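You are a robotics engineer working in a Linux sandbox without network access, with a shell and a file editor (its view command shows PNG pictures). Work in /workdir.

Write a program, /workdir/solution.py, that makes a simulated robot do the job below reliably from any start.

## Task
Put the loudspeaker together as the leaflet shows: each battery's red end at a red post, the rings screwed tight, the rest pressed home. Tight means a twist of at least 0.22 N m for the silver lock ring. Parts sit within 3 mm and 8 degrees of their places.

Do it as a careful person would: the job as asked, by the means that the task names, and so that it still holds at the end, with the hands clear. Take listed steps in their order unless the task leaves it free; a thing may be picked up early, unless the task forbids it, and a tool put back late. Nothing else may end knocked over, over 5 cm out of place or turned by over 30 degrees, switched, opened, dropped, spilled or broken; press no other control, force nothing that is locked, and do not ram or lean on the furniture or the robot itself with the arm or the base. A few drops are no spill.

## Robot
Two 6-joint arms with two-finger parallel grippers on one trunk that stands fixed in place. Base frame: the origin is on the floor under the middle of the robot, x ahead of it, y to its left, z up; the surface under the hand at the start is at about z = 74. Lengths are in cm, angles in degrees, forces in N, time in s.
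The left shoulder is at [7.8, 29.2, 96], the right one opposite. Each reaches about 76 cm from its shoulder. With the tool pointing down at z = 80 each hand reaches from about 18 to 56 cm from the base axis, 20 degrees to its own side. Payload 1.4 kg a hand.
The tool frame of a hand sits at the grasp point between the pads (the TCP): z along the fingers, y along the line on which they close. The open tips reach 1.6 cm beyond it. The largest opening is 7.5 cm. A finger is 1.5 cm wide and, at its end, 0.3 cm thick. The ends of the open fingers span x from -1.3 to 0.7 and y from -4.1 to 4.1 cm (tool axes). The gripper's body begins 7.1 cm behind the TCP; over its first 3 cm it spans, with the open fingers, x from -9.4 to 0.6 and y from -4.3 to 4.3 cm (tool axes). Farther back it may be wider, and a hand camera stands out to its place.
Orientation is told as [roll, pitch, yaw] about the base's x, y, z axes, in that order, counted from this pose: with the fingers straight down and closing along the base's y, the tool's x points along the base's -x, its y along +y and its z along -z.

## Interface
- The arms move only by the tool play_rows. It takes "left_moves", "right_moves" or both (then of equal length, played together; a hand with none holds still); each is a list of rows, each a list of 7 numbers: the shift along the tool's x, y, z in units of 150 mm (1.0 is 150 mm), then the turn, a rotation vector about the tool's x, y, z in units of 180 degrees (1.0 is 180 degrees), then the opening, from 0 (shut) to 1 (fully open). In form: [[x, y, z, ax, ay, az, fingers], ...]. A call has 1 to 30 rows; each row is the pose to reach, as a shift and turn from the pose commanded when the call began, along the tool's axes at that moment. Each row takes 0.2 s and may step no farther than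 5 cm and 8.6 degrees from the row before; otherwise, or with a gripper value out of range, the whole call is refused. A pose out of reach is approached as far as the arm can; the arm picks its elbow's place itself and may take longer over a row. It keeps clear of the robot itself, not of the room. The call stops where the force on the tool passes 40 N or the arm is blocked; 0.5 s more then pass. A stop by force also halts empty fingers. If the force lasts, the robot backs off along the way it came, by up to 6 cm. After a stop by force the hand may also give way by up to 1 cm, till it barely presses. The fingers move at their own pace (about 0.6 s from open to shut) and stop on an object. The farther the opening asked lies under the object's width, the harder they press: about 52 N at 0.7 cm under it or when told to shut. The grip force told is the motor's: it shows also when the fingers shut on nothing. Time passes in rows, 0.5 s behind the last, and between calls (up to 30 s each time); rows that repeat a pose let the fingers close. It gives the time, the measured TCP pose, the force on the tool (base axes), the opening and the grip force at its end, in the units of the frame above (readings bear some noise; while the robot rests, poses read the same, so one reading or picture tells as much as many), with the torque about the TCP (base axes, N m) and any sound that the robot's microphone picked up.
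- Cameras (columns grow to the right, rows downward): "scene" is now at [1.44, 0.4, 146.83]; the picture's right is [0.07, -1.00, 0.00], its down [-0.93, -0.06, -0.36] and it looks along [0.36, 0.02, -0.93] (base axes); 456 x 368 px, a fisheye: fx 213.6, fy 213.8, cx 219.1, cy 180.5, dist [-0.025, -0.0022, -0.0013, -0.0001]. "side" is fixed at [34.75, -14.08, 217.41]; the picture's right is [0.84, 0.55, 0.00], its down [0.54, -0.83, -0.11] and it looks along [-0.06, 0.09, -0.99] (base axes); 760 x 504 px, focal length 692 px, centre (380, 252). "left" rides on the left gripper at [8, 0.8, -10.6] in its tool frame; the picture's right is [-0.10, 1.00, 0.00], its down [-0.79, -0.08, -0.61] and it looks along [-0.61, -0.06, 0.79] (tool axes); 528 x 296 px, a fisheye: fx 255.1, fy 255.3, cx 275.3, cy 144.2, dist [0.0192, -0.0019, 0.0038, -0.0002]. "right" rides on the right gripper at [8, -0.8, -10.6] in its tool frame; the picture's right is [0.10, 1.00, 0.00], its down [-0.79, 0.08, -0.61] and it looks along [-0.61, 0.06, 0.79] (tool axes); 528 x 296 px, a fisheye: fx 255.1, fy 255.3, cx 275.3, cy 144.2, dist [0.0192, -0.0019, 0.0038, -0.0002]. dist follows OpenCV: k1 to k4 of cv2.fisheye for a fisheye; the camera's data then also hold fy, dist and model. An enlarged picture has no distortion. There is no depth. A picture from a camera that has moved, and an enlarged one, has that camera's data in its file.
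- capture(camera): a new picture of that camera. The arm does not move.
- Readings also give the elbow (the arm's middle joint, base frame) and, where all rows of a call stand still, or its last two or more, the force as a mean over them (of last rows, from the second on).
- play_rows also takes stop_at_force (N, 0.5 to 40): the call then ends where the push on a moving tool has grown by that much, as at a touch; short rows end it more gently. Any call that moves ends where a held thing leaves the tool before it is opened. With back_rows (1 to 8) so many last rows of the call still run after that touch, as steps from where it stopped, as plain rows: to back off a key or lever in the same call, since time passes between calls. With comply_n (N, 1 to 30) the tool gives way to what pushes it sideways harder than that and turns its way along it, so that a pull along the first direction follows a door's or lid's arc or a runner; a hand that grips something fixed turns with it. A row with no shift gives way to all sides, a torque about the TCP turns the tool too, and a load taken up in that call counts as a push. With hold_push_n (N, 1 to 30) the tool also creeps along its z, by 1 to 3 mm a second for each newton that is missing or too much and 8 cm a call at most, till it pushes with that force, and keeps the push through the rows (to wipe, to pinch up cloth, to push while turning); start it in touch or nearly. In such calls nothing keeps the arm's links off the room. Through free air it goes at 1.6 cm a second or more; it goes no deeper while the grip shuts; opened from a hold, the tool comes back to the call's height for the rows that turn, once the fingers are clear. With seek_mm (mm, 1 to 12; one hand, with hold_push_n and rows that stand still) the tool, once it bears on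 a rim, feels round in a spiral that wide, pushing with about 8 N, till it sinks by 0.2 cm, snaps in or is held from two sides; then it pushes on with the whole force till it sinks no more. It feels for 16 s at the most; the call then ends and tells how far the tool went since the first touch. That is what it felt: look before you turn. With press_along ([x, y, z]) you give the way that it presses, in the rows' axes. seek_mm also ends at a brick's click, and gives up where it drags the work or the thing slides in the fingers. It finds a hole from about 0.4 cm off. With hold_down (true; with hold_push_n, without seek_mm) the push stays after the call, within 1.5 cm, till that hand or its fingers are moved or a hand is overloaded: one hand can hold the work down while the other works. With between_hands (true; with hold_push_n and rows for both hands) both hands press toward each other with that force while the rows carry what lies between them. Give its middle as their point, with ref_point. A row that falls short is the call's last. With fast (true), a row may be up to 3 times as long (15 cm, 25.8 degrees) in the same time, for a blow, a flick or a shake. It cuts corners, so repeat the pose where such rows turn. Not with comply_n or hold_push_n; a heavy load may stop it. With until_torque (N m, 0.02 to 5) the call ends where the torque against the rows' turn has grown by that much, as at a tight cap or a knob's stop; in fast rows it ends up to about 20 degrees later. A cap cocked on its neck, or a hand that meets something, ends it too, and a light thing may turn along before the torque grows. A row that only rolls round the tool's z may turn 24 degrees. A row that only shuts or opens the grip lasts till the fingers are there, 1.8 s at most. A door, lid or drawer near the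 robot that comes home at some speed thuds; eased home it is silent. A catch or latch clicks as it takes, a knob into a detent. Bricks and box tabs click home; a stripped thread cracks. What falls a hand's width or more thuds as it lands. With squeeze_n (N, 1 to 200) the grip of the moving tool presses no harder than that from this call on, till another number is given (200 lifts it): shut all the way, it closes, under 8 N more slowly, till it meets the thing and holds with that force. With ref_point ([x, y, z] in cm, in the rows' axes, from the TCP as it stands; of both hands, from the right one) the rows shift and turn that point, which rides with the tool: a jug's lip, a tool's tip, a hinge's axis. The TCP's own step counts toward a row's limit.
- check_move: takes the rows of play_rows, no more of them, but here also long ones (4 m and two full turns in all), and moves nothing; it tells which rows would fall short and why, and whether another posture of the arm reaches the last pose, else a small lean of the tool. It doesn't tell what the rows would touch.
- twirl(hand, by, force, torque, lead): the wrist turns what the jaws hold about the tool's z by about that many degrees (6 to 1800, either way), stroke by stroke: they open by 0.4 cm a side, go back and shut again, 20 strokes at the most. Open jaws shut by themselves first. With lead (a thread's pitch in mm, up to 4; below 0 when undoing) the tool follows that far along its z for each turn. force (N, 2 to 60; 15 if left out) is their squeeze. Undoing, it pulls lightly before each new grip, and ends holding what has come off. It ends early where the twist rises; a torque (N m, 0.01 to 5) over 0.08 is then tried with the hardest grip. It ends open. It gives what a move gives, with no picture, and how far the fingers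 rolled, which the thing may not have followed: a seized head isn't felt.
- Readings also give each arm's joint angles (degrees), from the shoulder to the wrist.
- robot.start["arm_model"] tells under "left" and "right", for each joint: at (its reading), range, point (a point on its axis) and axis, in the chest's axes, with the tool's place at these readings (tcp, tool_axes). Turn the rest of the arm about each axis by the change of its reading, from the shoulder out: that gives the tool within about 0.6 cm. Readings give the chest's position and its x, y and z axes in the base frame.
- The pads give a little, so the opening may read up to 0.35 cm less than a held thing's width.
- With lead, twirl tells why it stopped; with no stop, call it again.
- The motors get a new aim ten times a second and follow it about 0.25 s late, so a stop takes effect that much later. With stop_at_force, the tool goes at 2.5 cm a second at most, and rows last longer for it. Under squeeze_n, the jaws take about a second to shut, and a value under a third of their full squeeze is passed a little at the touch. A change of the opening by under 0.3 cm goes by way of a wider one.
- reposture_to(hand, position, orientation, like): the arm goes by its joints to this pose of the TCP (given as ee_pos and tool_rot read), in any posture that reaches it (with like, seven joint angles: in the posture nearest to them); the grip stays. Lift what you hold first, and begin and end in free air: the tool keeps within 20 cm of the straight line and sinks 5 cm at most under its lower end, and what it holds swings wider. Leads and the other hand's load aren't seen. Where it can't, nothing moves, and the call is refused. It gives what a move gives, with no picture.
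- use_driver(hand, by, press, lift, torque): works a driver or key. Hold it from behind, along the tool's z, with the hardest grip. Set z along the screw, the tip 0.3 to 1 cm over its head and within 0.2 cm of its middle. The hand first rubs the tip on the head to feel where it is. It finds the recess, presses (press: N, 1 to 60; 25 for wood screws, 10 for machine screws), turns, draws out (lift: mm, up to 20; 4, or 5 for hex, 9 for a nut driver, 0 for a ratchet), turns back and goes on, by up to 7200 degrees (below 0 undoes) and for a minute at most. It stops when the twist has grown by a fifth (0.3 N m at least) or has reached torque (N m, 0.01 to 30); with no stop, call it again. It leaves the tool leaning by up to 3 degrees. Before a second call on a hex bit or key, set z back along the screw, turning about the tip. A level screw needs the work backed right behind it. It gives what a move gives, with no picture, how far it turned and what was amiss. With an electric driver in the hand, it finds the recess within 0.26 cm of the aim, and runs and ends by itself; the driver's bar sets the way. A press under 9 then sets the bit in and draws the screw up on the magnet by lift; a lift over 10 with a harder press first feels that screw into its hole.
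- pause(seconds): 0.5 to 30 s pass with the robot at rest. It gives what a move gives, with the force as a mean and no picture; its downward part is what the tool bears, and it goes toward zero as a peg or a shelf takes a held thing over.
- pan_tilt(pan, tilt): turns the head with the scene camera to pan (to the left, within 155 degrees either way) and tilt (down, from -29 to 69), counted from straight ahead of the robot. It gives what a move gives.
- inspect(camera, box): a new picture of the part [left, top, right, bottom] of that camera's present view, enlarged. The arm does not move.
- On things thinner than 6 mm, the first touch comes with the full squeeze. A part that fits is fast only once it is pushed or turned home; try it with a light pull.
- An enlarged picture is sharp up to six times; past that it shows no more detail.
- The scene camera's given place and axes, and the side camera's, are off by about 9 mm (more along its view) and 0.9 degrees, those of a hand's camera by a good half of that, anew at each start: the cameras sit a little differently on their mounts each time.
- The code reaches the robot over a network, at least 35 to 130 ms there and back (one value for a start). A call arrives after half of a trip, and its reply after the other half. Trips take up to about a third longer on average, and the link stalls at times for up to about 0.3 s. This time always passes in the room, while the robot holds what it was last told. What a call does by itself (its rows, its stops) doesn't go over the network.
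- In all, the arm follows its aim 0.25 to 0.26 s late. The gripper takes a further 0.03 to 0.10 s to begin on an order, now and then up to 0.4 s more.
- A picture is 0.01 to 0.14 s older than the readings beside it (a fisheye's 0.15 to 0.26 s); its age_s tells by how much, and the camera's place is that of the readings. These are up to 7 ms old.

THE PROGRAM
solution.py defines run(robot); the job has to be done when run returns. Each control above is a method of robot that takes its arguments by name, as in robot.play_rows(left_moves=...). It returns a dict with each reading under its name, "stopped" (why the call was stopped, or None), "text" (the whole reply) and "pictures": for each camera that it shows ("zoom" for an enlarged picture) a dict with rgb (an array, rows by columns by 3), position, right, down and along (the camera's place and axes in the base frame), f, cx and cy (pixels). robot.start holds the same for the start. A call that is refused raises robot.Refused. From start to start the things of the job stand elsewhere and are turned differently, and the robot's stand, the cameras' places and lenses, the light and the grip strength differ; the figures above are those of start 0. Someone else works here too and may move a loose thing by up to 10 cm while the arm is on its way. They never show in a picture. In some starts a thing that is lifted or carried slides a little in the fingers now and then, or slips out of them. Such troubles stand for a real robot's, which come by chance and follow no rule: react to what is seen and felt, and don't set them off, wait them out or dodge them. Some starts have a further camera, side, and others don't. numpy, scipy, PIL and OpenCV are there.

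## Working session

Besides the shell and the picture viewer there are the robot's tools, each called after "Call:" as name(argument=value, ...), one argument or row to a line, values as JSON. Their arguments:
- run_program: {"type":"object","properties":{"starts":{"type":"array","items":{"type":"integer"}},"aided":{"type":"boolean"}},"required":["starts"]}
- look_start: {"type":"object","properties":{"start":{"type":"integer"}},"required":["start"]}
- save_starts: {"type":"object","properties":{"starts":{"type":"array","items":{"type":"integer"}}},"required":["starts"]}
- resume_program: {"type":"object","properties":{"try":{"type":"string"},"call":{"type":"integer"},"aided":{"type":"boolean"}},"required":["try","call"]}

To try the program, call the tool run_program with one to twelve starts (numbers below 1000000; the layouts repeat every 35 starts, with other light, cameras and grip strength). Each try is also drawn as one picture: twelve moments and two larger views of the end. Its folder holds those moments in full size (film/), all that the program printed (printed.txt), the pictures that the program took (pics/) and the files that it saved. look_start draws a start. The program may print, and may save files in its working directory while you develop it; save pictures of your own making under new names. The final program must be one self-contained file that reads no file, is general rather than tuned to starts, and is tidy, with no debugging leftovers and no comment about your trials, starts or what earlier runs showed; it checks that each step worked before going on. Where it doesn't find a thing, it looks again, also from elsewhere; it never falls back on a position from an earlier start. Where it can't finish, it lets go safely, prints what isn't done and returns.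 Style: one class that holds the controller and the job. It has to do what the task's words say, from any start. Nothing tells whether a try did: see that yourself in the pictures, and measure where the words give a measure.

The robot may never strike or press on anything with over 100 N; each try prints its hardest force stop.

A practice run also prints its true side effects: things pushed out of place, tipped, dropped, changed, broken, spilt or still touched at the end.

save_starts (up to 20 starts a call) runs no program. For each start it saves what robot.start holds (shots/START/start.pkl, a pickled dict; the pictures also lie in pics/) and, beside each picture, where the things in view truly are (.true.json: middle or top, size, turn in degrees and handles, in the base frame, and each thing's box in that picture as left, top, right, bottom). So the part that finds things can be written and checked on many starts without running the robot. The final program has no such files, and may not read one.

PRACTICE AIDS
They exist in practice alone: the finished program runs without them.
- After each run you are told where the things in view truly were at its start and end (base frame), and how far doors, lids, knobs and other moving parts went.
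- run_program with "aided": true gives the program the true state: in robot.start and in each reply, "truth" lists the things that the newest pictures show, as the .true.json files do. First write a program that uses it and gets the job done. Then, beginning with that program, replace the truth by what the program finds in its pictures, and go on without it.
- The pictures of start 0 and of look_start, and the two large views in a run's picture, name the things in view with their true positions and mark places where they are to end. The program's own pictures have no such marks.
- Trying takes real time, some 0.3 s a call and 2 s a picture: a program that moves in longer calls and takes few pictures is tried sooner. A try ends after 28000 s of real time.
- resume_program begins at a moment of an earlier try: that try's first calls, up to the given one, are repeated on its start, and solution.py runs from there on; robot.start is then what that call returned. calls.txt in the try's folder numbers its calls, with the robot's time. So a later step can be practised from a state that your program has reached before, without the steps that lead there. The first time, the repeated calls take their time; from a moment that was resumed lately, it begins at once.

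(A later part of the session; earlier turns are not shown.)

View /workdir/v.png

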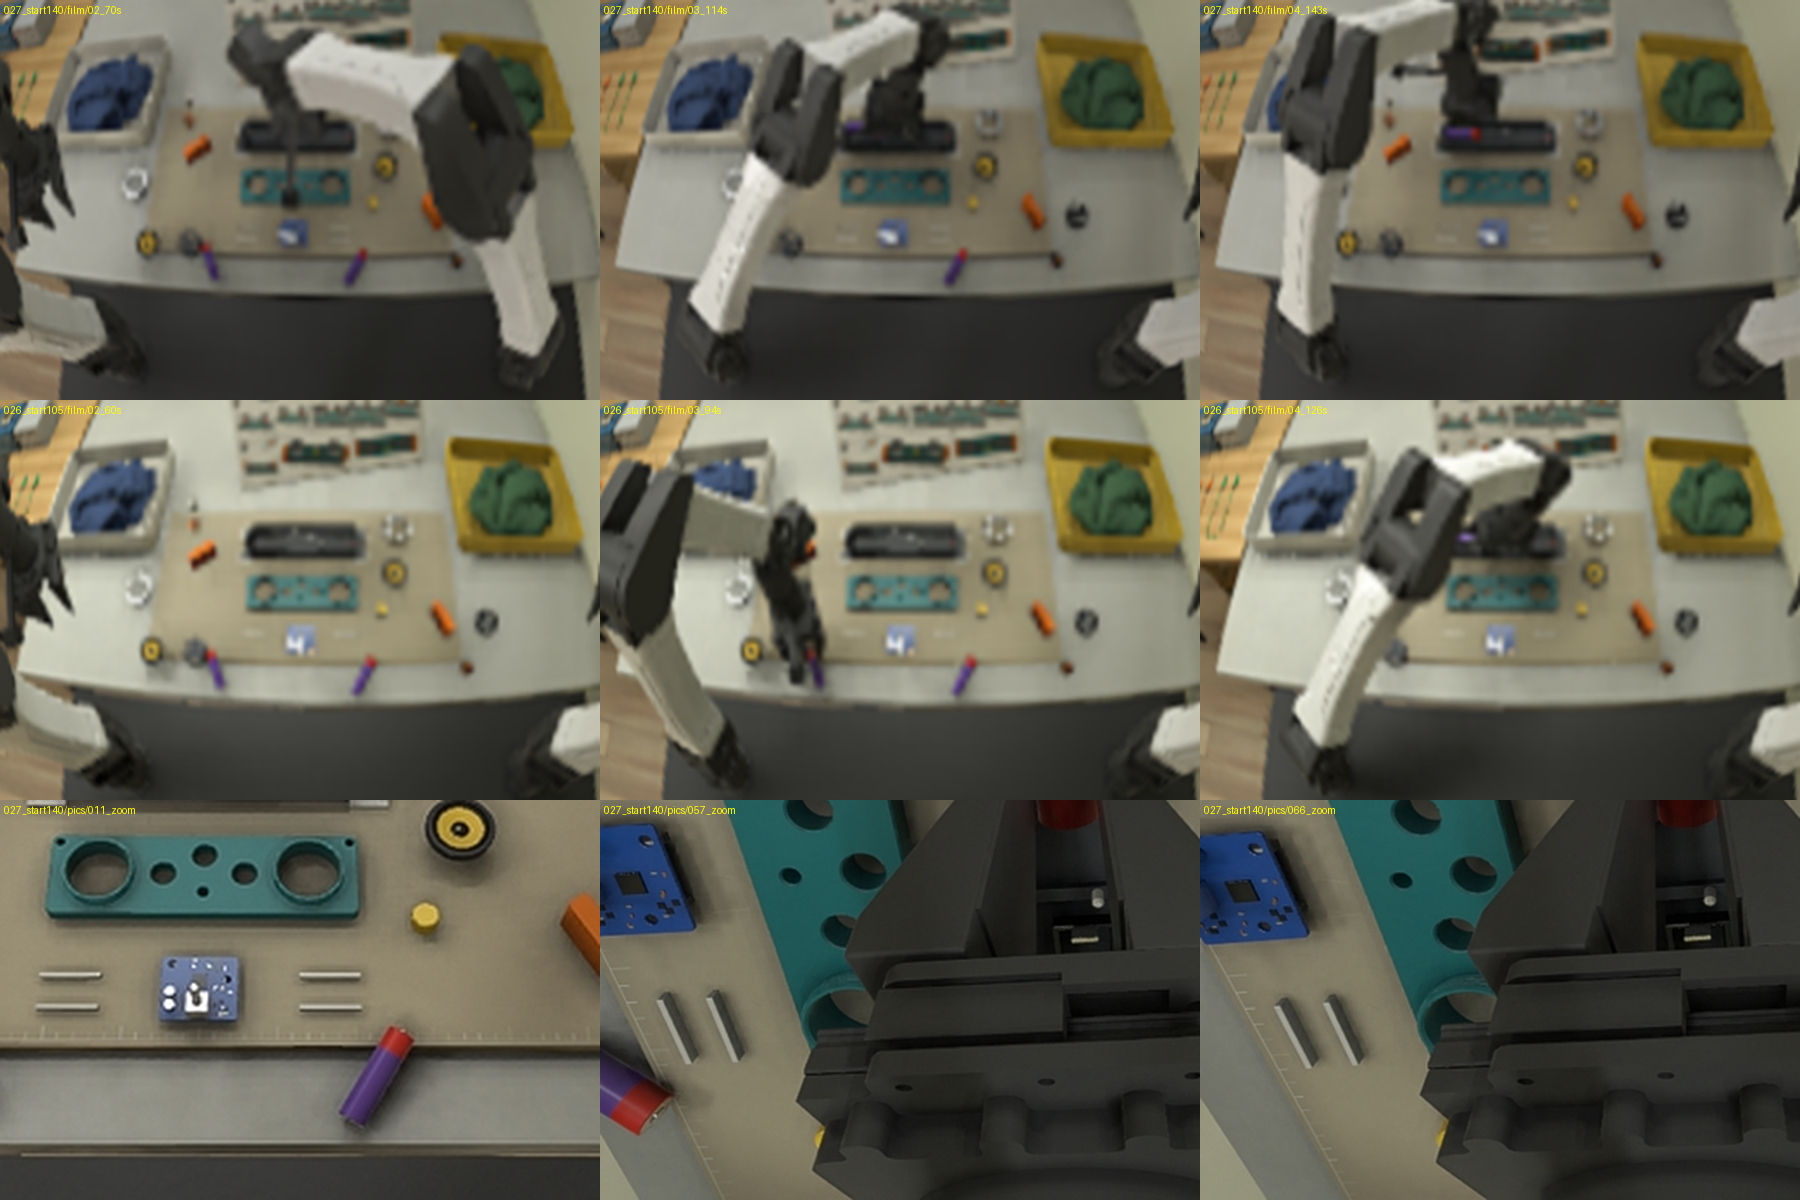

